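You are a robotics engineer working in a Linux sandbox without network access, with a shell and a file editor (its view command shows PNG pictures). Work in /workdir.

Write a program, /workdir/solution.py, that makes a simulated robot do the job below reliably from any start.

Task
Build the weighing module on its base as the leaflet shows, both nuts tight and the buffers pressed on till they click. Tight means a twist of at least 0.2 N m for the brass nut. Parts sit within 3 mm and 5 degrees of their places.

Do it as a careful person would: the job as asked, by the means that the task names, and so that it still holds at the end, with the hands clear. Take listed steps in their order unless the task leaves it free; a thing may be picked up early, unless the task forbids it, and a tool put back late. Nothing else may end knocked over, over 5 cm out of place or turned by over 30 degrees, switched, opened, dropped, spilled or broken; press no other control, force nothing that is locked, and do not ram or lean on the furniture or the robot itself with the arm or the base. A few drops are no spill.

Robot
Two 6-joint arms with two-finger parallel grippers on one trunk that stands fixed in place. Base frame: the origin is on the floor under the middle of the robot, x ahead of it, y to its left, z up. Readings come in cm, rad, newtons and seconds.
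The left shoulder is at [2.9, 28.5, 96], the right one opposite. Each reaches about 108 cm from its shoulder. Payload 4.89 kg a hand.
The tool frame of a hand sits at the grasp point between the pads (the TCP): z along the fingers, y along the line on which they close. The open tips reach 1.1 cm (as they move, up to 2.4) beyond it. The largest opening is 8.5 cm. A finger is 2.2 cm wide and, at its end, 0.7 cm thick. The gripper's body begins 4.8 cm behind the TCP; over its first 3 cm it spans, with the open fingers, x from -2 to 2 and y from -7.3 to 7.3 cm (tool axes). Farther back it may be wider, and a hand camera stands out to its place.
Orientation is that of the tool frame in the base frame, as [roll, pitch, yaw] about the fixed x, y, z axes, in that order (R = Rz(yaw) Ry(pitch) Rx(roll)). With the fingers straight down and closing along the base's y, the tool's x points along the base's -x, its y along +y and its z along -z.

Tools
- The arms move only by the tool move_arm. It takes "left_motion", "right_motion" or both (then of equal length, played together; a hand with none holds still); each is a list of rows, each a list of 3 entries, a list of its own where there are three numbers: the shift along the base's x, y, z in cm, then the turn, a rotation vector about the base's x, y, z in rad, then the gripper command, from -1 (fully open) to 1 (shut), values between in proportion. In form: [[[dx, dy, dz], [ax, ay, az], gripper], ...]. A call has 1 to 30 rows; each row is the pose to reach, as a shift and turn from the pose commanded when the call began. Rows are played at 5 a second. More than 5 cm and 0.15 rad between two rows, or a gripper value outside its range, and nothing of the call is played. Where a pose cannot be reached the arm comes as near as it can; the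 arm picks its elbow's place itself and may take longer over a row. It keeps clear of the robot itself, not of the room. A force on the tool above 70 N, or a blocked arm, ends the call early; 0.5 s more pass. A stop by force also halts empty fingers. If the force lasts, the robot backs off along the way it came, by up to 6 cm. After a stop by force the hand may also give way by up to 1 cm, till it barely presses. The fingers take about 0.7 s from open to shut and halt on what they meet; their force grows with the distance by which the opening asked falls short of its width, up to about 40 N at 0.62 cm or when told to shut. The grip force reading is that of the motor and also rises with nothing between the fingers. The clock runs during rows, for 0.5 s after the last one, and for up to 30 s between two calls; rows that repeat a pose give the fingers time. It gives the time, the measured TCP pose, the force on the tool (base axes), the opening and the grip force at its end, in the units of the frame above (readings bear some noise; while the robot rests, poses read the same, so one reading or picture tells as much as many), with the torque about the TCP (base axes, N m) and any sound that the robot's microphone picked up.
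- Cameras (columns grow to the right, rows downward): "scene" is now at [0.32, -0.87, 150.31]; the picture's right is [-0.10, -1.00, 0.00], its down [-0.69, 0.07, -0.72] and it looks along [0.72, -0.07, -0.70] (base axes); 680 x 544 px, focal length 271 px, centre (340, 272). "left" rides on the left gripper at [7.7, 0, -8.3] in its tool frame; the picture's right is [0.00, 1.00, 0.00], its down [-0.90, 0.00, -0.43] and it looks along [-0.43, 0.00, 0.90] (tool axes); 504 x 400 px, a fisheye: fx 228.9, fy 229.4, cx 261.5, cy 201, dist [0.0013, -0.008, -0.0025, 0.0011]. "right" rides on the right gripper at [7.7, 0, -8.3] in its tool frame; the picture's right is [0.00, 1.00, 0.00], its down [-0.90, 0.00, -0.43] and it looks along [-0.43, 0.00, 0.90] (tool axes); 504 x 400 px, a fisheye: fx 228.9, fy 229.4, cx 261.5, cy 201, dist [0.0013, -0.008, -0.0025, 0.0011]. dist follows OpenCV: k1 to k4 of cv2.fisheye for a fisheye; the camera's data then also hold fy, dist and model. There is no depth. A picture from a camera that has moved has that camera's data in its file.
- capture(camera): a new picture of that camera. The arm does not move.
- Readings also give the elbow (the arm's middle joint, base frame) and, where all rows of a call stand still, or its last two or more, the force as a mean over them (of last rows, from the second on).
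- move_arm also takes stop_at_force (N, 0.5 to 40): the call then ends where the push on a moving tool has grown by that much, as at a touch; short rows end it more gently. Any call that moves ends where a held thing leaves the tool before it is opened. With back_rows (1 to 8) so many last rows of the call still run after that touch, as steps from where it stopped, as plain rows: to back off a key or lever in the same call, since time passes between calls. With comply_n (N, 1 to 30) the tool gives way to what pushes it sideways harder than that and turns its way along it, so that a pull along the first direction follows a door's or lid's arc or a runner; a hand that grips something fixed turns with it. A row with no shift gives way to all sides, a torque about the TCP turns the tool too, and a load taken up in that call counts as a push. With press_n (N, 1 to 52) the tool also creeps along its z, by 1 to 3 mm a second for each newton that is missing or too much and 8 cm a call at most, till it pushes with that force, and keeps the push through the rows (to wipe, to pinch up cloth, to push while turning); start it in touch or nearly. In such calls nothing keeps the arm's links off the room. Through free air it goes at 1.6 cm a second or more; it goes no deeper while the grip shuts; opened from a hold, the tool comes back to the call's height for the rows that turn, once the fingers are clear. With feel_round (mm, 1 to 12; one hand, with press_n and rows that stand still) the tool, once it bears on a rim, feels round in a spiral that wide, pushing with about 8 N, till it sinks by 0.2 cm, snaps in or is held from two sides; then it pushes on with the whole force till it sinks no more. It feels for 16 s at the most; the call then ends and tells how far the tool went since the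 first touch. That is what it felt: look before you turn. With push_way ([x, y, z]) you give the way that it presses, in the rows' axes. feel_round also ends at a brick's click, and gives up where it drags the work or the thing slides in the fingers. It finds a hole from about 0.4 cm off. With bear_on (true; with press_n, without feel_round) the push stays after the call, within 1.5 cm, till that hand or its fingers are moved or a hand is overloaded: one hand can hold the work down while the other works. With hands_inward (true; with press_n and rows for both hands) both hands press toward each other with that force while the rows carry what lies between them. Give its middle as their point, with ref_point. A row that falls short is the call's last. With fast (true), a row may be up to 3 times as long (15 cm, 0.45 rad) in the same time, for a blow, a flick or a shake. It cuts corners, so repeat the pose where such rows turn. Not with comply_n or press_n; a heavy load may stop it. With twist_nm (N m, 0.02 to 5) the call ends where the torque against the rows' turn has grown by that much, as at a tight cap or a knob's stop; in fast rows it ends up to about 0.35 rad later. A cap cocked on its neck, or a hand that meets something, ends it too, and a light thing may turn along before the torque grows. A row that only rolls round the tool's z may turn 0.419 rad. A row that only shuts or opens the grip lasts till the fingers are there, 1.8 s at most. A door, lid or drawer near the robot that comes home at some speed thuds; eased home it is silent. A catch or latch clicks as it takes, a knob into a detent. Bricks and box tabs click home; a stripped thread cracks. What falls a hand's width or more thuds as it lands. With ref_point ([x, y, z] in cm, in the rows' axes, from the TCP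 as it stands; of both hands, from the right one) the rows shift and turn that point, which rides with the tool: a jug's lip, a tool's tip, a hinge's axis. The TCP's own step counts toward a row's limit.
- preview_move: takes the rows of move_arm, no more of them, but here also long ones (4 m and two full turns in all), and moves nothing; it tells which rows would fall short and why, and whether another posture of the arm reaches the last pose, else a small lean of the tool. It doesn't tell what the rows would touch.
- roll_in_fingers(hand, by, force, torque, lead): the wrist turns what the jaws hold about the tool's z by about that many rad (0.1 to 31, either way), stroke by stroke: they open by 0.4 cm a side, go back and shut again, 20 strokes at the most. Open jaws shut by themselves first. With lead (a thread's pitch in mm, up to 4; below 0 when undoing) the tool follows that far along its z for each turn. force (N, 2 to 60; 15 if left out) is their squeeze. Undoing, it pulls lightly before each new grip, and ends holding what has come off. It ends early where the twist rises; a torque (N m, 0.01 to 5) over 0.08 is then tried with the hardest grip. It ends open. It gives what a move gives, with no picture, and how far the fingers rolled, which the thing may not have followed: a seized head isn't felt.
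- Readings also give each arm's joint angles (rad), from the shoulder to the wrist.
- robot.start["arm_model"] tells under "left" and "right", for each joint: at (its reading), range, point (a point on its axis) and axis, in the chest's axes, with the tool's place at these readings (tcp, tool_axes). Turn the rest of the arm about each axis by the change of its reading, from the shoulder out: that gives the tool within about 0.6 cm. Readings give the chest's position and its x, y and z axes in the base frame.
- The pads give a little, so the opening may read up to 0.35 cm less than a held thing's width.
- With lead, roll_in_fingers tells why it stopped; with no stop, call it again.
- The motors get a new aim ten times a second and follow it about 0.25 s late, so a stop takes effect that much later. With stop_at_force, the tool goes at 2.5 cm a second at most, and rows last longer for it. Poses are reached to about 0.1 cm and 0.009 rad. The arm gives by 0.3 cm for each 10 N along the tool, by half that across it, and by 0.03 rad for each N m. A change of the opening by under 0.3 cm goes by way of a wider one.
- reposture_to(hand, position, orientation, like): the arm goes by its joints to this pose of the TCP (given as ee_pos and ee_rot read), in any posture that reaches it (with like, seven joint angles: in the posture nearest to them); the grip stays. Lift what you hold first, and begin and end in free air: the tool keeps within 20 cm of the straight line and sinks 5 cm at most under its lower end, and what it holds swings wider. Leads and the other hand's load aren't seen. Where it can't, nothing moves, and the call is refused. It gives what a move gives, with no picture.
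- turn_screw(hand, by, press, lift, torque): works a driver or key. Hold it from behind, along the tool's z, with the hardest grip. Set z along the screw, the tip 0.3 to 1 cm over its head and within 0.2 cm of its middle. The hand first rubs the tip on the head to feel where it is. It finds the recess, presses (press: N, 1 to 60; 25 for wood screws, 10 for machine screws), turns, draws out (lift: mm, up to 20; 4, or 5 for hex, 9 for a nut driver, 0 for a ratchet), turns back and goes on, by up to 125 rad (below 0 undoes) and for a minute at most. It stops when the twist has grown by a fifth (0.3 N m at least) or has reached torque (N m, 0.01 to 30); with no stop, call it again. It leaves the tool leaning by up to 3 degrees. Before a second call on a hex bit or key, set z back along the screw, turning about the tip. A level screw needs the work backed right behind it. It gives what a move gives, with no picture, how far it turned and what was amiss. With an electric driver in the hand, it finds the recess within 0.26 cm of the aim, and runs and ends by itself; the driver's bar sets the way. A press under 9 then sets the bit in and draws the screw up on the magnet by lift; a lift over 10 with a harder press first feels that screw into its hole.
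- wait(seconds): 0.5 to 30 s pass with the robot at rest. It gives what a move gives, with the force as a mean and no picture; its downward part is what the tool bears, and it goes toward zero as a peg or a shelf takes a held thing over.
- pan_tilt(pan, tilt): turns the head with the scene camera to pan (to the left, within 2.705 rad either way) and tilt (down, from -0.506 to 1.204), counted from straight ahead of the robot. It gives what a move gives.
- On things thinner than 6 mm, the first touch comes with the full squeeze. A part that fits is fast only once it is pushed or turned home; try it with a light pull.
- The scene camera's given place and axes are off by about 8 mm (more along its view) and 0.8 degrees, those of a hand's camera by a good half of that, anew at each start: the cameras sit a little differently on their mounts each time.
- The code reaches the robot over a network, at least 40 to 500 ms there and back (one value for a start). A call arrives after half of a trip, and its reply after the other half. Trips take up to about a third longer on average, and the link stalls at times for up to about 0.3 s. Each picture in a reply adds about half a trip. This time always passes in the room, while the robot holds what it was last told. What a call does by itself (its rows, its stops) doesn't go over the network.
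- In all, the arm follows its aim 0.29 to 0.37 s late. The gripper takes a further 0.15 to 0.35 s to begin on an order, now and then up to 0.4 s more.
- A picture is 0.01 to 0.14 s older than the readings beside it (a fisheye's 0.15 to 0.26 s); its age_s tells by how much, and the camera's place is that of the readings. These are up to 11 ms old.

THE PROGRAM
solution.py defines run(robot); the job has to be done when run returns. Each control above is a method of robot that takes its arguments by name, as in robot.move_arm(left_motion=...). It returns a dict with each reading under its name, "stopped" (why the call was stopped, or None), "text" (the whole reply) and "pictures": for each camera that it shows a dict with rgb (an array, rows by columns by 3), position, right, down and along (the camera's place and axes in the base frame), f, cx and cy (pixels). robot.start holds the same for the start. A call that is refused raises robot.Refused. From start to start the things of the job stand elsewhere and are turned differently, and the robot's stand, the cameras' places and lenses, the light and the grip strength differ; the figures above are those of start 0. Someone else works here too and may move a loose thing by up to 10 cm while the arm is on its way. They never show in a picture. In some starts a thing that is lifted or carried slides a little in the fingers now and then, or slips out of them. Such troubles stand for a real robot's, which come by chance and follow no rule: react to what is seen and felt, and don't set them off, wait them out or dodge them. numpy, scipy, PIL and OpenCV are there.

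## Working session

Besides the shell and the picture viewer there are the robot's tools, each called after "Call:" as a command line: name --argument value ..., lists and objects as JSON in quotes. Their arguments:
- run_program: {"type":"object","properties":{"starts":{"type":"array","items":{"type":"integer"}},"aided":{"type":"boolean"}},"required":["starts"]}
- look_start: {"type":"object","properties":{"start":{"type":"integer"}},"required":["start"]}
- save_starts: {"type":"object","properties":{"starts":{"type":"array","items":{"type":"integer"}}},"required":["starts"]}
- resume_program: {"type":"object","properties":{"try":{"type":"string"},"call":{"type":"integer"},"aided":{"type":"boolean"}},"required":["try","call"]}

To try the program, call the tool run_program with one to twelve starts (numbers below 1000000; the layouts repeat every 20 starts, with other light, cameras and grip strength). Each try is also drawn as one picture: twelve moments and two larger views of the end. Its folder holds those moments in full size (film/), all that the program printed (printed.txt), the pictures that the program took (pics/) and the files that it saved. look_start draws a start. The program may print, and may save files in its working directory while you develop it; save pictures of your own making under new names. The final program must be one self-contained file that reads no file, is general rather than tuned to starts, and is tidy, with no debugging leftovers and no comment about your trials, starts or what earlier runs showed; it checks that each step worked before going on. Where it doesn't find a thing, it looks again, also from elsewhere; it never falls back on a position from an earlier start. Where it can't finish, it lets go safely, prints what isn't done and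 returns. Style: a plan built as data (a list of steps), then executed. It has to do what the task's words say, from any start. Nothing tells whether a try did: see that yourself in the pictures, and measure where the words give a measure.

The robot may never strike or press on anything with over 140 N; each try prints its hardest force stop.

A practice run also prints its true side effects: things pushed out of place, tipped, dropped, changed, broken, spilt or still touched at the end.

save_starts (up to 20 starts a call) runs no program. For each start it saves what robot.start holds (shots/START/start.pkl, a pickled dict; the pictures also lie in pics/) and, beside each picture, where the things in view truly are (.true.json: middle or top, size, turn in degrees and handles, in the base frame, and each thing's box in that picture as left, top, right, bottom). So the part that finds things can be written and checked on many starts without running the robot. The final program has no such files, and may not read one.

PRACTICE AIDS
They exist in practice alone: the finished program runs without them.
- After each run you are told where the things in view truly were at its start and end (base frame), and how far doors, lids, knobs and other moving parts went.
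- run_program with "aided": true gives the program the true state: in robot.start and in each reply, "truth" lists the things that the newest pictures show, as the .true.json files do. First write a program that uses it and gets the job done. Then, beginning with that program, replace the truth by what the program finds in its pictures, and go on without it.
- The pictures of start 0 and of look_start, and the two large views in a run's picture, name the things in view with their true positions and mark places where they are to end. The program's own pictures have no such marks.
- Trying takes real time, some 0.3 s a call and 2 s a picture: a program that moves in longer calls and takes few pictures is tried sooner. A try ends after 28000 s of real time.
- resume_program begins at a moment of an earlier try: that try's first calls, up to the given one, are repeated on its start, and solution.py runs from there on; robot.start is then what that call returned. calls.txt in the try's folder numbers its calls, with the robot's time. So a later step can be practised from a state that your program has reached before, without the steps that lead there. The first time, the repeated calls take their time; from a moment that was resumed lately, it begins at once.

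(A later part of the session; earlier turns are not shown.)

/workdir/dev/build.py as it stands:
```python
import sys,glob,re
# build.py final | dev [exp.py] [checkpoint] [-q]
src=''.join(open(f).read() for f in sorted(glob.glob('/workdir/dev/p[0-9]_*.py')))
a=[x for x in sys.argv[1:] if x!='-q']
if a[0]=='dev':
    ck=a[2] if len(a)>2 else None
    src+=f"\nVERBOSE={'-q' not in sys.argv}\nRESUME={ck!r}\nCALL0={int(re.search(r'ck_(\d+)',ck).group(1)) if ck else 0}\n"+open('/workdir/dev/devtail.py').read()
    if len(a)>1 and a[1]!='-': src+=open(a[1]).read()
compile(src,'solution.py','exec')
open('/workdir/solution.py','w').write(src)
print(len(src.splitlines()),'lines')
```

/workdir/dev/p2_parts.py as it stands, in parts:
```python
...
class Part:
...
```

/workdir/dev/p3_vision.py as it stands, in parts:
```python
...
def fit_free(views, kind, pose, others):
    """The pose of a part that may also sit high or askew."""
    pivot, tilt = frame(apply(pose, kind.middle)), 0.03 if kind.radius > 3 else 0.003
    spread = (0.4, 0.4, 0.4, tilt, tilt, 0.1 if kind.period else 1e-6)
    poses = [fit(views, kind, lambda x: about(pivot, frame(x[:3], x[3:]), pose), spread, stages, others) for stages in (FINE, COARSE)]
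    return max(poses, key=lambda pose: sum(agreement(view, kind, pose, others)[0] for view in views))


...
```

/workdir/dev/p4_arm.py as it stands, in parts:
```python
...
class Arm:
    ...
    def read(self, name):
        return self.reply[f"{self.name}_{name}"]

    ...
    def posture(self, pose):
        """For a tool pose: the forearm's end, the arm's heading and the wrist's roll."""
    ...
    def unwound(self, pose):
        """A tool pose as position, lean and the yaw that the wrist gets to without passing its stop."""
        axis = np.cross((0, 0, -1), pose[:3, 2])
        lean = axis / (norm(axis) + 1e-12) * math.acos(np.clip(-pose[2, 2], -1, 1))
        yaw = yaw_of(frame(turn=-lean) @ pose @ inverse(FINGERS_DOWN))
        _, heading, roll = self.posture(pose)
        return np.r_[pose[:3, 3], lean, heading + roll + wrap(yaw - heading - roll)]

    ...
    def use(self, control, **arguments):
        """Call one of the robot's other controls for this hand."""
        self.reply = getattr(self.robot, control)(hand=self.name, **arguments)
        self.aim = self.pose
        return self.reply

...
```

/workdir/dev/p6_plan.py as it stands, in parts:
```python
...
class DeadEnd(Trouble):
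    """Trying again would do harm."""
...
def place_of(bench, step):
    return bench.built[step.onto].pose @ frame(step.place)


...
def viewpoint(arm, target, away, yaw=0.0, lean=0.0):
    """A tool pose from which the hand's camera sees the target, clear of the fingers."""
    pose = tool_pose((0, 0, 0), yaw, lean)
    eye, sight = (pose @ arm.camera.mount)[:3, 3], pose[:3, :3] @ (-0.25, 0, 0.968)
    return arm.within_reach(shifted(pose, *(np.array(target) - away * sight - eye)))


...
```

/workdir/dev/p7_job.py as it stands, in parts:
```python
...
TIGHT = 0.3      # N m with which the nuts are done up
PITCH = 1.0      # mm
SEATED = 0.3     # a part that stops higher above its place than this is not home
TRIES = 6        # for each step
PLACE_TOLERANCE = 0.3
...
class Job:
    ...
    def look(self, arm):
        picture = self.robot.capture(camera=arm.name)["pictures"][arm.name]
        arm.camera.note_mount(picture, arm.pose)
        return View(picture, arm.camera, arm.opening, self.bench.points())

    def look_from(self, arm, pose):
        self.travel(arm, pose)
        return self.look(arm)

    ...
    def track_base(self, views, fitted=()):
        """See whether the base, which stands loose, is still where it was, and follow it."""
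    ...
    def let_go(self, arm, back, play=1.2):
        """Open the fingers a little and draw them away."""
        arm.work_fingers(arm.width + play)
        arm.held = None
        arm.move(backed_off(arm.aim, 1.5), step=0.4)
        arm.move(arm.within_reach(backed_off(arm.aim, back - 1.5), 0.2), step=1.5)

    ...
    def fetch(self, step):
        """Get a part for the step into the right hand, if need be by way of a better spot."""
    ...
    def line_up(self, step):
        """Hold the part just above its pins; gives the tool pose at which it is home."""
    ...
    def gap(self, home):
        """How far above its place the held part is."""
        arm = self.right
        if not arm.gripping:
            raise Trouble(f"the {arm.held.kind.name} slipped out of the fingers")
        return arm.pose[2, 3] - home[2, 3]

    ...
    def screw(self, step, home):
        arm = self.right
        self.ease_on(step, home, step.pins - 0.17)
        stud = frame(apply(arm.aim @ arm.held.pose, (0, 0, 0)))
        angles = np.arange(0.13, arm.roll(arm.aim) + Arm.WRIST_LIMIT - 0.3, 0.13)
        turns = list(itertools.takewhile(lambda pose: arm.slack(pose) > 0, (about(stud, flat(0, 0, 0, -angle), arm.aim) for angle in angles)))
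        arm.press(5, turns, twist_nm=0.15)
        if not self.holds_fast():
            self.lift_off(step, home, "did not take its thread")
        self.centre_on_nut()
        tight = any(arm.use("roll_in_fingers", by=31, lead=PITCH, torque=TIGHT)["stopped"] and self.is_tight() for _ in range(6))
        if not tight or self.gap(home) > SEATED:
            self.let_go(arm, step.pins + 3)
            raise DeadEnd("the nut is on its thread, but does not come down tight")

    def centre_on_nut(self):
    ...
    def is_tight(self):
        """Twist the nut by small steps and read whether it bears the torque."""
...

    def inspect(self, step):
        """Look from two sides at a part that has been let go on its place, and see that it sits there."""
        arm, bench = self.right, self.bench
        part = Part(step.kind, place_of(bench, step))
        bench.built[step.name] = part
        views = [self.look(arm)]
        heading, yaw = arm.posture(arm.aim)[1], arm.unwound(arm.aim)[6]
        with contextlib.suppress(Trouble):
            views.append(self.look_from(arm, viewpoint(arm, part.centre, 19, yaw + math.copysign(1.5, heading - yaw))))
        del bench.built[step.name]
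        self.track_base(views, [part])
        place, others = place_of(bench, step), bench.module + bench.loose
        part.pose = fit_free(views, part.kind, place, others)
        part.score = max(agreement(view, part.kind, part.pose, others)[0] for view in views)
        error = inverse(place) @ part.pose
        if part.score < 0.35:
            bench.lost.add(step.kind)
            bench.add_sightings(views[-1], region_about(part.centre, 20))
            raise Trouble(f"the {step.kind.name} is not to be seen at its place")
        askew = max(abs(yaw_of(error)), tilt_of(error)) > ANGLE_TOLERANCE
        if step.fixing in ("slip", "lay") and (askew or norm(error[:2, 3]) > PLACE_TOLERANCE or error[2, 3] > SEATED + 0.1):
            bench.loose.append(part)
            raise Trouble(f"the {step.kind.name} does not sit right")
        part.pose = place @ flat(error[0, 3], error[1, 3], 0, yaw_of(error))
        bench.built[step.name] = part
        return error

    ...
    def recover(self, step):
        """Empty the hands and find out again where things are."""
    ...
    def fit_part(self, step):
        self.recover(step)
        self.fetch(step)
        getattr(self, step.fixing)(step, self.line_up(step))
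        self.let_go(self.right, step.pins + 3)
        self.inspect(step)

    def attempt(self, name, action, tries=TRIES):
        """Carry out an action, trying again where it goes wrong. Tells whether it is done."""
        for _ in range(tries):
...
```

```bash
cd /workdir/dev; python - <<'EOF'
p='p7_job.py'; s=open(p).read()
a=s.index("    def inspect(self, step):"); b=s.index("        part.pose = fit_free(")
s=s[:a]+'''    def inspect(self, step):
        """Look from two sides at a part that has been let go on its place, and see that it sits there."""
        arm, bench = self.right, self.bench
        heading, yaw = arm.posture(arm.aim)[1], arm.unwound(arm.aim)[6]
        aside = viewpoint(arm, bench.built[step.name].centre, 19, yaw + math.copysign(1.5, heading - yaw))
        views = [self.look(arm), self.look_from(arm, aside)]
        self.track_base(views)
        part = bench.built.pop(step.name)
        place, others = place_of(bench, step), bench.module + bench.loose
'''+s[b:]
s=s.replace('''        self.recover(step)
        self.fetch(step)
        getattr(self, step.fixing)(step, self.line_up(step))
        self.let_go(self.right, step.pins + 3)
        self.inspect(step)
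''','''        self.recover(step)
        if step.name not in self.bench.built:
            self.fetch(step)
            getattr(self, step.fixing)(step, self.line_up(step))
            self.let_go(self.right, step.pins + 3)
            self.bench.built[step.name] = Part(step.kind, place_of(self.bench, step))
        self.inspect(step)
''')
s=s.replace('''        tight = any(arm.use("roll_in_fingers", by=31, lead=PITCH, torque=TIGHT)["stopped"] and self.is_tight() for _ in range(6))
        if not tight or self.gap(home) > SEATED:
            self.let_go(arm, step.pins + 3)
            raise DeadEnd("the nut is on its thread, but does not come down tight")
''','''        rolled = 0.0
        for _ in range(7):
            reply = arm.use("roll_in_fingers", by=31, lead=PITCH, torque=TIGHT)
            rolled += reply["fingers rolled"]
            if reply["stopped"] and self.is_tight() and rolled > LEAST_ROLL:
                return
        self.let_go(arm, step.pins + 3)
        raise DeadEnd("the nut is on its thread, but does not come down tight")
''')
s=s.replace('''PITCH = 1.0      # mm
''','''PITCH = 1.0      # mm
LEAST_ROLL = 15  # rad; a nut that is tight sooner has jammed on its way down
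''')
open(p,'w').write(s)
EOF
python build.py dev
```

```text
1841 lines
```

```bash
cd /workdir/runs; for r in 016_*; do echo $r; tail -1 $r/log.txt; stat -c '%y %n' $r/ck_39.pkl $r/log.txt $r/printed.txt 2>/dev/null; done; du -sh . ; df -h /workdir | tail -1; nproc
```

```text
016_start12
calls 664 pictures 259 cpu 439 real 2787
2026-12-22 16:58:26.633813201 +0000 016_start12/ck_39.pkl
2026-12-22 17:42:46.254421978 +0000 016_start12/log.txt
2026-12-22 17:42:46.254421978 +0000 016_start12/printed.txt
016_start3
calls 497 pictures 133 cpu 67 real 1989
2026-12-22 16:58:11.767009532 +0000 016_start3/ck_39.pkl
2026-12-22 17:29:27.178147465 +0000 016_start3/log.txt
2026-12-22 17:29:27.178147465 +0000 016_start3/printed.txt
016_start7
calls 637 pictures 264 cpu 442 real 2605
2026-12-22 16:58:18.631009822 +0000 016_start7/ck_39.pkl
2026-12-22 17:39:43.795114642 +0000 016_start7/log.txt
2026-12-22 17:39:43.795114642 +0000 016_start7/printed.txt
804M	.
/dev/vda        252G  2.2G   79G   3% /
2
```

Call:
run_program --starts '[7,12,1,4,5,6,8,9,10,11,13,14]' --aided true

```text
start 7: the program ran to its end; ended at 1675 s after 550 calls; force stops 0; side effects: none; picture: runs/017_start7/film.png
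truly, at the start (base frame, cm): spacer block middle [70.0, -30.5, 74.5], turned 149.0 degrees; load cell middle [74.5, 6.7, 76.5], turned 94.0 degrees; spacer block middle [68.7, -12.4, 74.5], turned 1.0 degrees; pan carrier middle [91.2, 9.5, 74.9], turned -82.0 degrees; weighing pan middle [86.8, -41.1, 75.0], turned 95.0 degrees; brass nut middle [96.1, -8.0, 74.8], turned 147.0 degrees; brass nut middle [66.7, -41.1, 74.8], turned 168.0 degrees; pan buffer middle [68.0, -25.2, 75.5], turned -111.0 degrees; pan buffer middle [69.2, -17.3, 75.5], turned -173.0 degrees; pan buffer middle [90.2, -24.4, 75.5], turned 154.0 degrees; pan buffer middle [77.2, -43.3, 75.5], turned -11.0 degrees; module base middle [85.2, -11.0, 76.7], turned -90.0 degrees; white plug middle [70.1, -65.0, 74.7], turned -90.0 degrees; yellow plug middle [66.2, -70.0, 74.7], turned -90.0 degrees
truly, at the end (base frame, cm): spacer block middle [85.0, -5.0, 75.9], turned 90.0 degrees; load cell middle [85.1, -9.1, 78.9], turned -90.0 degrees; spacer block middle [85.0, -13.1, 79.1], turned -90.0 degrees; pan carrier middle [85.2, -14.2, 80.5], turned 90.0 degrees; weighing pan middle [86.8, -41.1, 75.0], turned 95.0 degrees; brass nut middle [85.1, -14.3, 81.4], turned -174.0 degrees; brass nut middle [85.1, -3.8, 79.4], turned -57.0 degrees; pan buffer middle [80.7, -19.2, 82.1], turned -110.0 degrees; pan buffer middle [89.7, -19.2, 82.1], turned 168.0 degrees; pan buffer middle [81.3, -2.8, 76.3], turned 166.0 degrees; pan buffer middle [89.6, -9.2, 82.1], turned 39.0 degrees; white plug middle [70.1, -65.0, 74.7], turned -90.0 degrees; yellow plug middle [66.2, -70.0, 74.7], turned -90.0 degrees; red plug middle [74.0, -70.0, 74.7], turned -90.0 degrees
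!! Trouble in pick at call 48: the spacer block slipped as it was lifted
lower spacer: the spacer block slipped as it was lifted
!! Trouble in travel at call 61: the hand was stopped on its way: stopped in row 21 (right hand): the held thing left the tool; the commanded pose is now the measured one
lower spacer: the hand was stopped on its way: stopped in row 21 (right hand): the held thing left the tool; the commanded pose is now the measured one
!! Trouble in travel at call 90: the hand was stopped on its way: stopped in row 17 (right hand): the held thing left the tool; the commanded pose is now the measured one
lower spacer: the hand was stopped on its way: stopped in row 17 (right hand): the held thing left the tool; the commanded pose is now the measured one
!! Trouble in slip at call 113: the spacer block did not go onto its pins
lower spacer: the spacer block did not go onto its pins
!! Trouble in slip at call 138: the spacer block did not go onto its pins
lower spacer: the spacer block did not go onto its pins
!! Trouble in measure_hold at call 403: the pan buffer is not in the fingers as it should be
buffer 3: the pan buffer is not in the fingers as it should be
!! Trouble in measure_hold at call 405: the pan buffer is not in the fingers as it should be
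!! Trouble in click at call 450: the pan buffer did not click
buffer 4: the pan buffer did not click
!! Trouble in track_base at call 467: the base is not where it was
buffer 4: the base is not where it was
!! Trouble in click at call 505: the pan buffer did not click
buffer 4: the pan buffer did not click
!! Trouble in travel at call 521: the hand was stopped on its way: stopped in row 10 (right hand): the held thing left the tool; the commanded pose is now the measured one
buffer 4: the hand was stopped on its way: stopped in row 10 (right hand): the held thing left the tool; the commanded pose is now the measured one
!! Trouble in choose at call 537: no pan buffer is to be had
buffer 4: no pan buffer is to be had
!! Trouble in choose at call 549: no pan buffer is to be had
buffer 4: no pan buffer is to be had
Not done: buffer 4, pan.
calls 550 pictures 140 cpu 177 real 3009

start 12: the program ran to its end; ended at 198 s after 67 calls; force stops 0; side effects: none; picture: runs/017_start12/film.png
truly, at the start (base frame, cm): spacer block middle [75.9, -9.8, 74.5], turned 97.0 degrees; load cell middle [74.3, 18.1, 76.5], turned 142.0 degrees; spacer block middle [84.4, 11.5, 74.5], turned 2.0 degrees; pan carrier middle [98.1, 17.9, 74.9], turned 134.0 degrees; weighing pan middle [82.6, -45.4, 75.0], turned -44.0 degrees; brass nut middle [73.4, -29.4, 74.8], turned -118.0 degrees; brass nut middle [75.0, -20.8, 74.8], turned 103.0 degrees; pan buffer middle [89.7, -24.8, 75.5], turned -120.0 degrees; pan buffer middle [80.6, -18.1, 75.5], turned -31.0 degrees; pan buffer middle [80.2, -30.5, 75.5], turned -137.0 degrees; pan buffer middle [104.8, -26.0, 75.5], turned 56.0 degrees; white plug middle [75.1, -65.0, 74.7], turned -90.0 degrees; yellow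 plug middle [71.2, -70.0, 74.7], turned -90.0 degrees; green plug middle [82.9, -65.0, 74.7], turned -90.0 degrees; red plug middle [79.0, -70.0, 74.7], turned -90.0 degrees; blue plug middle [86.8, -70.0, 74.7], turned -90.0 degrees
truly, at the end (base frame, cm): spacer block middle [90.2, -5.0, 75.9], turned -89.0 degrees; load cell middle [74.3, 18.1, 76.5], turned 142.0 degrees; spacer block middle [84.4, 11.5, 74.5], turned 2.0 degrees; pan carrier middle [98.1, 17.9, 74.9], turned 134.0 degrees; weighing pan middle [82.6, -45.4, 75.0], turned -44.0 degrees; brass nut middle [73.4, -29.4, 74.8], turned -118.0 degrees; brass nut middle [75.0, -20.8, 74.8], turned 103.0 degrees; pan buffer middle [89.7, -24.8, 75.5], turned -120.0 degrees; pan buffer middle [80.6, -18.1, 75.5], turned -31.0 degrees; pan buffer middle [80.2, -30.5, 75.5], turned -137.0 degrees; pan buffer middle [104.8, -26.0, 75.5], turned 56.0 degrees; white plug middle [75.1, -65.0, 74.7], turned -90.0 degrees; yellow plug middle [71.2, -70.0, 74.7], turned -90.0 degrees; red plug middle [79.0, -70.0, 74.7], turned -90.0 degrees
Not done: load cell, lower nut, upper spacer, carrier, upper nut, buffer 1, buffer 2, buffer 3, buffer 4, pan.
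Traceback (most recent call last):
  File "solution.py", line 1440, in sight
    bench, view = self.bench, self.look(arm)
                              ~~~~~~~~~^^^^^
  File "solution.py", line 1795, in g
    if after: after(s, r, c, *a)
              ~~~~~^^^^^^^^^^^^^
  File "solution.py", line 1806, in _after_look
    near = [t for t in T if (distance(t['centre'], arm.aim[:3, 3]) < 9 or t['tilt'] > 3) and t['name'] == getattr(s, 'now', '')]
                                                                          ~^^^^^^^^
KeyError: 'tilt'

calls 67 pictures 22 cpu 28 real 359

start 1: the program ran to its end; ended at 898 s after 268 calls; force stops 0; side effects: none; picture: runs/017_start1/film.png
truly, at the start (base frame, cm): spacer block middle [95.3, -20.9, 74.5], turned 96.0 degrees; load cell middle [69.7, 12.6, 76.5], turned 124.0 degrees; spacer block middle [71.0, -14.3, 74.5], turned -115.0 degrees; pan carrier middle [87.5, 16.0, 74.9], turned 10.0 degrees; weighing pan middle [88.2, -32.5, 75.0], turned -87.0 degrees; brass nut middle [67.5, -2.8, 74.8], turned -97.0 degrees; brass nut middle [98.7, -34.4, 74.8], turned -67.0 degrees; pan buffer middle [65.2, -40.4, 75.5], turned 164.0 degrees; pan buffer middle [78.1, -24.5, 75.5], turned 97.0 degrees; pan buffer middle [86.6, -47.4, 75.5], turned -54.0 degrees; pan buffer middle [68.6, -34.7, 75.5], turned 43.0 degrees; white plug middle [70.1, -65.0, 74.7], turned -90.0 degrees; yellow plug middle [66.2, -70.0, 74.7], turned -90.0 degrees; green plug middle [77.9, -65.0, 74.7], turned -90.0 degrees; red plug middle [74.0, -70.0, 74.7], turned -90.0 degrees; blue plug middle [81.8, -70.0, 74.7], turned -90.0 degrees
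truly, at the end (base frame, cm): spacer block middle [83.6, -5.0, 75.9], turned 95.0 degrees; load cell middle [83.9, -9.1, 78.9], turned -85.0 degrees; spacer block middle [74.9, -8.0, 74.5], turned -115.0 degrees; pan carrier middle [87.5, 16.0, 74.9], turned 10.0 degrees; weighing pan middle [88.2, -32.5, 75.0], turned -87.0 degrees; brass nut middle [83.5, -3.9, 79.4], turned 8.0 degrees; brass nut middle [98.7, -34.4, 74.8], turned -67.0 degrees; pan buffer middle [65.2, -40.4, 75.5], turned 164.0 degrees; pan buffer middle [78.1, -24.5, 75.5], turned 97.0 degrees; pan buffer middle [86.6, -47.4, 75.5], turned -54.0 degrees; pan buffer middle [68.6, -34.7, 75.5], turned 43.0 degrees; white plug middle [70.1, -65.0, 74.7], turned -90.0 degrees; yellow plug middle [66.2, -70.0, 74.7], turned -90.0 degrees; green plug middle [77.9, -65.0, 74.7], turned -90.0 degrees; red plug middle [74.0, -70.0, 74.7], turned -90.0 degrees
!! Trouble in slip at call 86: the load cell did not go onto its pins
load cell: the load cell did not go onto its pins
!! Trouble in slip at call 112: the load cell did not go onto its pins
load cell: the load cell did not go onto its pins
!! Trouble in slip at call 138: the load cell did not go onto its pins
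load cell: the load cell did not go onto its pins
!! Trouble in choose at call 196: no spacer block is to be had
upper spacer: no spacer block is to be had
!! Trouble in choose at call 211: no spacer block is to be had
upper spacer: no spacer block is to be had
!! Trouble in choose at call 225: no spacer block is to be had
upper spacer: no spacer block is to be had
!! Trouble in choose at call 239: no spacer block is to be had
upper spacer: no spacer block is to be had
!! Trouble in choose at call 253: no spacer block is to be had
upper spacer: no spacer block is to be had
!! Trouble in choose at call 267: no spacer block is to be had
upper spacer: no spacer block is to be had
Not done: upper spacer, carrier, upper nut, buffer 1, buffer 2, buffer 3, buffer 4, pan.
calls 268 pictures 79 cpu 129 real 1494

start 4: the program ran to its end; ended at 526 s after 163 calls; force stops 0; side effects: none; picture: runs/017_start4/film.png
truly, at the start (base frame, cm): spacer block middle [67.3, -0.6, 74.5], turned 124.0 degrees; load cell middle [76.0, 8.7, 76.5], turned 114.0 degrees; spacer block middle [92.7, 5.4, 74.5], turned 176.0 degrees; pan carrier middle [94.2, 18.6, 74.9], turned -162.0 degrees; weighing pan middle [91.0, -33.3, 75.0], turned -72.0 degrees; brass nut middle [92.6, -53.8, 74.8], turned 173.0 degrees; brass nut middle [72.2, -46.3, 74.8], turned 139.0 degrees; pan buffer middle [74.4, -23.8, 75.5], turned -19.0 degrees; pan buffer middle [76.0, -33.5, 75.5], turned -82.0 degrees; pan buffer middle [69.8, -10.8, 75.5], turned 90.0 degrees; pan buffer middle [73.3, -5.2, 75.5], turned 174.0 degrees; module base middle [85.2, -11.0, 76.7], turned -90.0 degrees; white plug middle [70.1, -65.0, 74.7], turned -90.0 degrees
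truly, at the end (base frame, cm): spacer block middle [85.1, -4.8, 75.9], turned -90.0 degrees; load cell middle [85.2, -9.0, 78.9], turned -90.0 degrees; spacer block middle [85.2, -13.1, 79.1], turned -90.0 degrees; pan carrier middle [94.2, 18.6, 74.9], turned -162.0 degrees; weighing pan middle [91.0, -33.3, 75.0], turned -72.0 degrees; brass nut middle [92.6, -53.8, 74.8], turned 173.0 degrees; brass nut middle [85.2, -3.8, 79.4], turned -89.0 degrees; pan buffer middle [74.4, -23.8, 75.5], turned -19.0 degrees; pan buffer middle [69.8, -10.8, 75.5], turned 90.0 degrees; pan buffer middle [73.3, -5.2, 75.5], turned 174.0 degrees; white plug middle [70.1, -65.0, 74.7], turned -90.0 degrees; yellow plug middle [66.2, -70.0, 74.7], turned -90.0 degrees; green plug middle [77.9, -65.0, 74.7], turned -90.0 degrees; red plug middle [74.0, -70.0, 74.7], turned -90.0 degrees
Not done: carrier, upper nut, buffer 1, buffer 2, buffer 3, buffer 4, pan.
Traceback (most recent call last):
  File "solution.py", line 1440, in sight
    bench, view = self.bench, self.look(arm)
                              ~~~~~~~~~^^^^^
  File "solution.py", line 1795, in g
    if after: after(s, r, c, *a)
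              ~~~~~^^^^^^^^^^^^^
  File "solution.py", line 1806, in _after_look
    near = [t for t in T if (distance(t['centre'], arm.aim[:3, 3]) < 9 or t['tilt'] > 3) and t['name'] == getattr(s, 'now', '')]
                                                                          ~^^^^^^^^
KeyError: 'tilt'

calls 163 pictures 43 cpu 39 real 879

start 5: the program ran to its end; ended at 1027 s after 312 calls; force stops 0; side effects: none; picture: runs/017_start5/film.png
truly, at the start (base frame, cm): spacer block middle [97.5, -7.2, 74.5], turned 129.0 degrees; load cell middle [69.4, 2.1, 76.5], turned 132.0 degrees; spacer block middle [74.5, 13.1, 74.5], turned 64.0 degrees; pan carrier middle [91.2, 11.9, 74.9], turned 27.0 degrees; weighing pan middle [92.9, -36.1, 75.0], turned -22.0 degrees; brass nut middle [71.0, -22.0, 74.8], turned -12.0 degrees; brass nut middle [77.3, -44.7, 74.8], turned 29.0 degrees; pan buffer middle [95.2, -23.5, 75.5], turned 141.0 degrees; pan buffer middle [76.9, -34.8, 75.5], turned -24.0 degrees; pan buffer middle [72.3, -37.7, 75.5], turned -132.0 degrees; pan buffer middle [64.3, -37.2, 75.5], turned -148.0 degrees; module base middle [85.2, -11.0, 76.7], turned -90.0 degrees; white plug middle [70.1, -65.0, 74.7], turned -90.0 degrees
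truly, at the end (base frame, cm): spacer block middle [85.1, -13.1, 79.1], turned 90.0 degrees; load cell middle [85.2, -9.0, 78.9], turned -90.0 degrees; spacer block middle [85.2, -4.8, 75.9], turned 90.0 degrees; pan carrier middle [85.2, -14.2, 80.5], turned 90.0 degrees; weighing pan middle [85.2, -14.2, 83.7], turned 89.0 degrees; brass nut middle [85.2, -3.8, 79.4], turned 163.0 degrees; pan buffer middle [89.7, -19.2, 82.1], turned 140.0 degrees; pan buffer middle [80.8, -9.2, 82.1], turned -116.0 degrees; white plug middle [70.1, -65.0, 74.7], turned -90.0 degrees; yellow plug middle [66.2, -70.0, 74.7], turned -90.0 degrees; green plug middle [77.9, -65.0, 74.7], turned -90.0 degrees; red plug middle [74.0, -70.0, 74.7], turned -90.0 degrees
The module is built.
calls 312 pictures 84 cpu 55 real 1950

start 6: the program ran to its end; ended at 14 s after 6 calls; force stops 0; side effects: none; picture: runs/017_start6/film.png
truly, at the start (base frame, cm): spacer block middle [71.6, 15.2, 74.5], turned -84.0 degrees; load cell middle [73.8, -16.0, 76.5], turned 100.0 degrees; spacer block middle [71.8, 0.0, 74.5], turned -9.0 degrees; pan carrier middle [88.7, 4.4, 74.9], turned 124.0 degrees; weighing pan middle [96.3, -48.6, 75.0], turned -146.0 degrees; brass nut middle [78.0, -49.6, 74.8], turned -52.0 degrees; brass nut middle [74.4, -27.9, 74.8], turned 136.0 degrees; pan buffer middle [96.6, -16.2, 75.5], turned 56.0 degrees; pan buffer middle [69.3, -27.5, 75.5], turned 76.0 degrees; pan buffer middle [77.6, -41.2, 75.5], turned 84.0 degrees; pan buffer middle [65.9, -39.7, 75.5], turned -61.0 degrees
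truly, at the end (base frame, cm): spacer block middle [71.6, 15.2, 74.5], turned -84.0 degrees; load cell middle [73.8, -16.0, 76.5], turned 100.0 degrees; spacer block middle [71.8, 0.0, 74.5], turned -9.0 degrees; pan carrier middle [88.7, 4.4, 74.9], turned 124.0 degrees; weighing pan middle [96.3, -48.6, 75.0], turned -146.0 degrees; brass nut middle [78.0, -49.6, 74.8], turned -52.0 degrees; brass nut middle [74.4, -27.9, 74.8], turned 136.0 degrees; pan buffer middle [96.6, -16.2, 75.5], turned 56.0 degrees; pan buffer middle [69.3, -27.5, 75.5], turned 76.0 degrees; pan buffer middle [77.6, -41.2, 75.5], turned 84.0 degrees; pan buffer middle [65.9, -39.7, 75.5], turned -61.0 degrees; white plug middle [70.1, -70.0, 74.7], turned -90.0 degrees; yellow plug middle [66.2, -75.0, 74.7], turned -90.0 degrees; green plug middle [77.9, -70.0, 74.7], turned -90.0 degrees; red plug middle [74.0, -75.0, 74.7], turned -90.0 degrees
Not done: lower spacer, load cell, lower nut, upper spacer, carrier, upper nut, buffer 1, buffer 2, buffer 3, buffer 4, pan.
Traceback (most recent call last):
  File "solution.py", line 1294, in look_from
    return self.look(arm)
           ~~~~~~~~~^^^^^
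  File "solution.py", line 1795, in g
    if after: after(s, r, c, *a)
              ~~~~~^^^^^^^^^^^^^
  File "solution.py", line 1806, in _after_look
    near = [t for t in T if (distance(t['centre'], arm.aim[:3, 3]) < 9 or t['tilt'] > 3) and t['name'] == getattr(s, 'now', '')]
                                                                          ~^^^^^^^^
KeyError: 'tilt'

calls 6 pictures 2 cpu 1 real 26

start 8: the program ran to its end; ended at 13 s after 6 calls; force stops 0; side effects: none; picture: runs/017_start8/film.png
truly, at the start (base frame, cm): spacer block middle [68.5, 9.3, 74.5], turned -163.0 degrees; load cell middle [69.0, -19.0, 76.5], turned -23.0 degrees; spacer block middle [73.8, -6.4, 74.5], turned 124.0 degrees; pan carrier middle [85.4, 9.7, 74.9], turned 161.0 degrees; weighing pan middle [90.5, -38.9, 75.0], turned -153.0 degrees; brass nut middle [74.5, -46.7, 74.8], turned -155.0 degrees; brass nut middle [65.5, -37.7, 74.8], turned 44.0 degrees; pan buffer middle [93.7, -0.9, 75.5], turned 170.0 degrees; pan buffer middle [86.3, -54.6, 75.5], turned 116.0 degrees; pan buffer middle [99.3, -13.8, 75.5], turned 174.0 degrees; pan buffer middle [70.5, -30.4, 75.5], turned 52.0 degrees; white plug middle [70.1, -70.0, 74.7], turned -90.0 degrees; yellow plug middle [66.2, -75.0, 74.7], turned -90.0 degrees; green plug middle [77.9, -70.0, 74.7], turned -90.0 degrees; red plug middle [74.0, -75.0, 74.7], turned -90.0 degrees; module base middle [85.2, -16.0, 76.7], turned -90.0 degrees
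truly, at the end (base frame, cm): spacer block middle [68.5, 9.3, 74.5], turned -163.0 degrees; load cell middle [69.0, -19.0, 76.5], turned -23.0 degrees; spacer block middle [73.8, -6.4, 74.5], turned 124.0 degrees; pan carrier middle [85.4, 9.7, 74.9], turned 161.0 degrees; weighing pan middle [90.5, -38.9, 75.0], turned -153.0 degrees; brass nut middle [74.5, -46.7, 74.8], turned -155.0 degrees; brass nut middle [65.5, -37.7, 74.8], turned 44.0 degrees; pan buffer middle [93.7, -0.9, 75.5], turned 170.0 degrees; pan buffer middle [86.3, -54.6, 75.5], turned 116.0 degrees; pan buffer middle [99.3, -13.8, 75.5], turned 174.0 degrees; pan buffer middle [70.5, -30.4, 75.5], turned 52.0 degrees; white plug middle [70.1, -70.0, 74.7], turned -90.0 degrees; yellow plug middle [66.2, -75.0, 74.7], turned -90.0 degrees; green plug middle [77.9, -70.0, 74.7], turned -90.0 degrees; red plug middle [74.0, -75.0, 74.7], turned -90.0 degrees
Not done: lower spacer, load cell, lower nut, upper spacer, carrier, upper nut, buffer 1, buffer 2, buffer 3, buffer 4, pan.
Traceback (most recent call last):
  File "solution.py", line 1294, in look_from
    return self.look(arm)
           ~~~~~~~~~^^^^^
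  File "solution.py", line 1795, in g
    if after: after(s, r, c, *a)
              ~~~~~^^^^^^^^^^^^^
  File "solution.py", line 1806, in _after_look
    near = [t for t in T if (distance(t['centre'], arm.aim[:3, 3]) < 9 or t['tilt'] > 3) and t['name'] == getattr(s, 'now', '')]
                                                                          ~^^^^^^^^
KeyError: 'tilt'

calls 6 pictures 2 cpu 1 real 20

start 9: the program ran to its end; ended at 427 s after 120 calls; force stops 0; side effects: none; picture: runs/017_start9/film.png
truly, at the start (base frame, cm): spacer block middle [72.4, -21.9, 74.5], turned 171.0 degrees; load cell middle [75.2, 12.1, 76.5], turned -106.0 degrees; spacer block middle [91.3, 20.1, 74.5], turned -44.0 degrees; pan carrier middle [90.7, 9.6, 74.9], turned -90.0 degrees; weighing pan middle [87.3, -32.6, 75.0], turned 178.0 degrees; brass nut middle [67.1, -38.0, 74.8], turned 84.0 degrees; brass nut middle [74.0, -9.9, 74.8], turned 81.0 degrees; pan buffer middle [82.4, -43.7, 75.5], turned -27.0 degrees; pan buffer middle [65.8, -27.5, 75.5], turned 142.0 degrees; pan buffer middle [72.5, -3.5, 75.5], turned -157.0 degrees; pan buffer middle [88.6, -45.3, 75.5], turned -83.0 degrees; white plug middle [70.1, -65.1, 74.7], turned -90.0 degrees; green plug middle [77.9, -65.1, 74.7], turned -90.0 degrees; yellow plug middle [66.2, -70.1, 74.7], turned -90.0 degrees; red plug middle [74.0, -70.1, 74.7], turned -90.0 degrees; blue plug middle [81.8, -70.1, 74.7], turned -90.0 degrees
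truly, at the end (base frame, cm): spacer block middle [85.2, -5.0, 75.9], turned -90.0 degrees; load cell middle [85.2, -9.1, 78.9], turned -90.0 degrees; spacer block middle [91.3, 20.1, 74.5], turned -44.0 degrees; pan carrier middle [90.7, 9.6, 74.9], turned -90.0 degrees; weighing pan middle [87.3, -32.6, 75.0], turned 178.0 degrees; brass nut middle [85.2, -3.8, 79.4], turned -166.0 degrees; brass nut middle [74.0, -9.9, 74.8], turned 81.0 degrees; pan buffer middle [82.4, -43.7, 75.5], turned -27.0 degrees; pan buffer middle [65.8, -27.5, 75.5], turned 142.0 degrees; pan buffer middle [72.5, -3.5, 75.5], turned -157.0 degrees; pan buffer middle [88.6, -45.3, 75.5], turned -83.0 degrees; white plug middle [70.1, -65.1, 74.7], turned -90.0 degrees; yellow plug middle [66.2, -70.1, 74.7], turned -90.0 degrees; green plug middle [77.9, -65.1, 74.7], turned -90.0 degrees; red plug middle [74.0, -70.1, 74.7], turned -90.0 degrees
Not done: upper spacer, carrier, upper nut, buffer 1, buffer 2, buffer 3, buffer 4, pan.
Traceback (most recent call last):
  File "solution.py", line 1440, in sight
    bench, view = self.bench, self.look(arm)
                              ~~~~~~~~~^^^^^
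  File "solution.py", line 1795, in g
    if after: after(s, r, c, *a)
              ~~~~~^^^^^^^^^^^^^
  File "solution.py", line 1806, in _after_look
    near = [t for t in T if (distance(t['centre'], arm.aim[:3, 3]) < 9 or t['tilt'] > 3) and t['name'] == getattr(s, 'now', '')]
                                                                          ~^^^^^^^^
KeyError: 'tilt'

calls 120 pictures 34 cpu 32 real 751

start 10: the program ran to its end; ended at 125 s after 43 calls; force stops 0; side effects: none; picture: runs/017_start10/film.png
truly, at the start (base frame, cm): spacer block middle [96.1, 0.0, 74.5], turned 179.0 degrees; load cell middle [72.2, 2.1, 76.5], turned -101.0 degrees; spacer block middle [85.7, 23.7, 74.5], turned -154.0 degrees; pan carrier middle [91.0, 12.1, 74.9], turned 34.0 degrees; weighing pan middle [86.0, -40.8, 75.0], turned -69.0 degrees; brass nut middle [81.1, -27.7, 74.8], turned -157.0 degrees; brass nut middle [97.5, -34.0, 74.8], turned 153.0 degrees; pan buffer middle [66.1, -22.1, 75.5], turned -51.0 degrees; pan buffer middle [66.4, -6.0, 75.5], turned 50.0 degrees; pan buffer middle [76.4, -25.9, 75.5], turned -144.0 degrees; pan buffer middle [75.2, -18.2, 75.5], turned -121.0 degrees; white plug middle [70.1, -65.0, 74.7], turned -90.0 degrees; green plug middle [77.9, -65.0, 74.7], turned -90.0 degrees; yellow plug middle [66.2, -70.0, 74.7], turned -90.0 degrees; red plug middle [74.0, -70.0, 74.7], turned -90.0 degrees
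truly, at the end (base frame, cm): spacer block middle [96.1, 0.0, 74.5], turned 179.0 degrees; load cell middle [72.2, 2.1, 76.5], turned -101.0 degrees; spacer block middle [85.7, 23.7, 74.5], turned -154.0 degrees; pan carrier middle [91.0, 12.1, 74.9], turned 34.0 degrees; weighing pan middle [86.0, -40.8, 75.0], turned -69.0 degrees; brass nut middle [81.1, -27.7, 74.8], turned -157.0 degrees; brass nut middle [97.5, -34.0, 74.8], turned 153.0 degrees; pan buffer middle [66.1, -22.1, 75.5], turned -51.0 degrees; pan buffer middle [66.4, -6.0, 75.5], turned 50.0 degrees; pan buffer middle [76.4, -25.9, 75.5], turned -144.0 degrees; pan buffer middle [75.2, -18.2, 75.5], turned -121.0 degrees; white plug middle [70.1, -65.0, 74.7], turned -90.0 degrees; yellow plug middle [66.2, -70.0, 74.7], turned -90.0 degrees; green plug middle [77.9, -65.0, 74.7], turned -90.0 degrees; red plug middle [74.0, -70.0, 74.7], turned -90.0 degrees
Not done: lower spacer, load cell, lower nut, upper spacer, carrier, upper nut, buffer 1, buffer 2, buffer 3, buffer 4, pan.
Traceback (most recent call last):
  File "solution.py", line 1440, in sight
    bench, view = self.bench, self.look(arm)
                              ~~~~~~~~~^^^^^
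  File "solution.py", line 1795, in g
    if after: after(s, r, c, *a)
              ~~~~~^^^^^^^^^^^^^
  File "solution.py", line 1806, in _after_look
    near = [t for t in T if (distance(t['centre'], arm.aim[:3, 3]) < 9 or t['tilt'] > 3) and t['name'] == getattr(s, 'now', '')]
                                                                          ~^^^^^^^^
KeyError: 'tilt'

calls 43 pictures 16 cpu 22 real 215

start 11: the program ran to its end; ended at 13 s after 6 calls; force stops 0; side effects: none; picture: runs/017_start11/film.png
truly, at the start (base frame, cm): spacer block middle [77.5, 19.6, 74.5], turned 10.0 degrees; load cell middle [67.3, -8.8, 76.5], turned 58.0 degrees; spacer block middle [98.4, -6.2, 74.5], turned 166.0 degrees; pan carrier middle [81.5, 5.9, 74.9], turned 51.0 degrees; weighing pan middle [92.5, -43.4, 75.0], turned -123.0 degrees; brass nut middle [95.7, -18.6, 74.8], turned 84.0 degrees; brass nut middle [72.2, -19.9, 74.8], turned 70.0 degrees; pan buffer middle [68.8, -41.2, 75.5], turned -92.0 degrees; pan buffer middle [76.3, -50.8, 75.5], turned 42.0 degrees; pan buffer middle [79.8, -36.9, 75.5], turned -4.0 degrees; pan buffer middle [77.8, -42.3, 75.5], turned 96.0 degrees; white plug middle [70.1, -70.1, 74.7], turned -90.0 degrees; yellow plug middle [66.2, -75.1, 74.7], turned -90.0 degrees; green plug middle [77.9, -70.1, 74.7], turned -90.0 degrees; red plug middle [74.0, -75.1, 74.7], turned -90.0 degrees
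truly, at the end (base frame, cm): spacer block middle [77.5, 19.6, 74.5], turned 10.0 degrees; load cell middle [67.3, -8.8, 76.5], turned 58.0 degrees; spacer block middle [98.4, -6.2, 74.5], turned 166.0 degrees; pan carrier middle [81.5, 5.9, 74.9], turned 51.0 degrees; weighing pan middle [92.5, -43.4, 75.0], turned -123.0 degrees; brass nut middle [95.7, -18.6, 74.8], turned 84.0 degrees; brass nut middle [72.2, -19.9, 74.8], turned 70.0 degrees; pan buffer middle [68.8, -41.2, 75.5], turned -92.0 degrees; pan buffer middle [76.3, -50.8, 75.5], turned 42.0 degrees; pan buffer middle [79.8, -36.9, 75.5], turned -4.0 degrees; pan buffer middle [77.8, -42.3, 75.5], turned 96.0 degrees; white plug middle [70.1, -70.1, 74.7], turned -90.0 degrees; yellow plug middle [66.2, -75.1, 74.7], turned -90.0 degrees; green plug middle [77.9, -70.1, 74.7], turned -90.0 degrees; red plug middle [74.0, -75.1, 74.7], turned -90.0 degrees
Not done: lower spacer, load cell, lower nut, upper spacer, carrier, upper nut, buffer 1, buffer 2, buffer 3, buffer 4, pan.
Traceback (most recent call last):
  File "solution.py", line 1294, in look_from
    return self.look(arm)
           ~~~~~~~~~^^^^^
  File "solution.py", line 1795, in g
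    if after: after(s, r, c, *a)
              ~~~~~^^^^^^^^^^^^^
  File "solution.py", line 1806, in _after_look
    near = [t for t in T if (distance(t['centre'], arm.aim[:3, 3]) < 9 or t['tilt'] > 3) and t['name'] == getattr(s, 'now', '')]
                                                                          ~^^^^^^^^
KeyError: 'tilt'

calls 6 pictures 2 cpu 1 real 24

start 13: the program ran to its end; ended at 14 s after 6 calls; force stops 0; side effects: none; picture: runs/017_start13/film.png
truly, at the start (base frame, cm): spacer block middle [69.7, -10.0, 74.5], turned 156.0 degrees; load cell middle [76.6, 7.6, 76.5], turned -81.0 degrees; spacer block middle [73.8, -18.0, 74.5], turned -41.0 degrees; pan carrier middle [95.3, -0.4, 74.9], turned 118.0 degrees; weighing pan middle [82.4, -57.5, 75.0], turned 50.0 degrees; brass nut middle [75.1, -30.1, 74.8], turned 2.0 degrees; brass nut middle [88.3, -42.4, 74.8], turned -117.0 degrees; pan buffer middle [102.7, -23.8, 75.5], turned -40.0 degrees; pan buffer middle [82.9, -38.0, 75.5], turned -94.0 degrees; pan buffer middle [79.7, -26.7, 75.5], turned 98.0 degrees; pan buffer middle [77.5, -45.4, 75.5], turned -115.0 degrees
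truly, at the end (base frame, cm): spacer block middle [69.7, -10.0, 74.5], turned 156.0 degrees; load cell middle [76.6, 7.6, 76.5], turned -81.0 degrees; spacer block middle [73.8, -18.0, 74.5], turned -41.0 degrees; pan carrier middle [95.3, -0.4, 74.9], turned 118.0 degrees; weighing pan middle [82.4, -57.5, 75.0], turned 50.0 degrees; brass nut middle [75.1, -30.1, 74.8], turned 2.0 degrees; brass nut middle [88.3, -42.4, 74.8], turned -117.0 degrees; pan buffer middle [102.7, -23.8, 75.5], turned -40.0 degrees; pan buffer middle [82.9, -38.0, 75.5], turned -94.0 degrees; pan buffer middle [79.7, -26.7, 75.5], turned 98.0 degrees; pan buffer middle [77.5, -45.4, 75.5], turned -115.0 degrees; white plug middle [75.1, -75.1, 74.7], turned -90.0 degrees
Not done: lower spacer, load cell, lower nut, upper spacer, carrier, upper nut, buffer 1, buffer 2, buffer 3, buffer 4, pan.
Traceback (most recent call last):
  File "solution.py", line 1294, in look_from
    return self.look(arm)
           ~~~~~~~~~^^^^^
  File "solution.py", line 1795, in g
    if after: after(s, r, c, *a)
              ~~~~~^^^^^^^^^^^^^
  File "solution.py", line 1806, in _after_look
    near = [t for t in T if (distance(t['centre'], arm.aim[:3, 3]) < 9 or t['tilt'] > 3) and t['name'] == getattr(s, 'now', '')]
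                                                                          ~^^^^^^^^
KeyError: 'tilt'

calls 6 pictures 2 cpu 1 real 22

start 14: the program ran to its end; ended at 584 s after 197 calls; force stops 0; side effects: none; picture: runs/017_start14/film.png
truly, at the start (base frame, cm): spacer block middle [75.3, 8.0, 74.5], turned 88.0 degrees; load cell middle [70.2, -7.1, 76.5], turned -106.0 degrees; spacer block middle [69.4, 13.8, 74.5], turned -127.0 degrees; pan carrier middle [87.2, 10.5, 74.9], turned 168.0 degrees; weighing pan middle [96.7, -39.6, 75.0], turned 124.0 degrees; brass nut middle [66.3, -21.5, 74.8], turned 56.0 degrees; brass nut middle [77.1, -36.8, 74.8], turned 55.0 degrees; pan buffer middle [75.3, 3.1, 75.5], turned -84.0 degrees; pan buffer middle [78.1, -30.4, 75.5], turned 122.0 degrees; pan buffer middle [95.4, -27.6, 75.5], turned 121.0 degrees; pan buffer middle [72.2, -54.4, 75.5], turned 95.0 degrees; white plug middle [70.1, -65.1, 74.7], turned -90.0 degrees; yellow plug middle [66.2, -70.1, 74.7], turned -90.0 degrees; green plug middle [77.9, -65.1, 74.7], turned -90.0 degrees; red plug middle [74.0, -70.1, 74.7], turned -90.0 degrees; blue plug middle [81.8, -70.1, 74.7], turned -90.0 degrees
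truly, at the end (base frame, cm): spacer block middle [84.7, -5.0, 75.9], turned 92.0 degrees; load cell middle [84.8, -9.1, 78.9], turned -88.0 degrees; spacer block middle [85.0, -13.3, 79.1], turned -88.0 degrees; pan carrier middle [87.2, 10.5, 74.9], turned 168.0 degrees; weighing pan middle [96.7, -39.6, 75.0], turned 124.0 degrees; brass nut middle [66.3, -21.5, 74.8], turned 56.0 degrees; brass nut middle [84.6, -3.9, 79.4], turned 170.0 degrees; pan buffer middle [75.3, 3.1, 75.5], turned -84.0 degrees; pan buffer middle [78.1, -30.4, 75.5], turned 122.0 degrees; pan buffer middle [95.4, -27.6, 75.5], turned 121.0 degrees; pan buffer middle [72.2, -54.4, 75.5], turned 95.0 degrees; white plug middle [70.1, -65.1, 74.7], turned -90.0 degrees; yellow plug middle [66.2, -70.1, 74.7], turned -90.0 degrees; red plug middle [74.0, -70.1, 74.7], turned -90.0 degrees
!! Trouble in slip at call 81: the load cell did not go onto its pins
load cell: the load cell did not go onto its pins
!! Trouble in slip at call 106: the load cell did not go onto its pins
load cell: the load cell did not go onto its pins
Not done: carrier, upper nut, buffer 1, buffer 2, buffer 3, buffer 4, pan.
Traceback (most recent call last):
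  File "solution.py", line 1440, in sight
    bench, view = self.bench, self.look(arm)
                              ~~~~~~~~~^^^^^
  File "solution.py", line 1795, in g
    if after: after(s, r, c, *a)
              ~~~~~^^^^^^^^^^^^^
  File "solution.py", line 1806, in _after_look
    near = [t for t in T if (distance(t['centre'], arm.aim[:3, 3]) < 9 or t['tilt'] > 3) and t['name'] == getattr(s, 'now', '')]
                                                                          ~^^^^^^^^
KeyError: 'tilt'

calls 197 pictures 51 cpu 42 real 996
```

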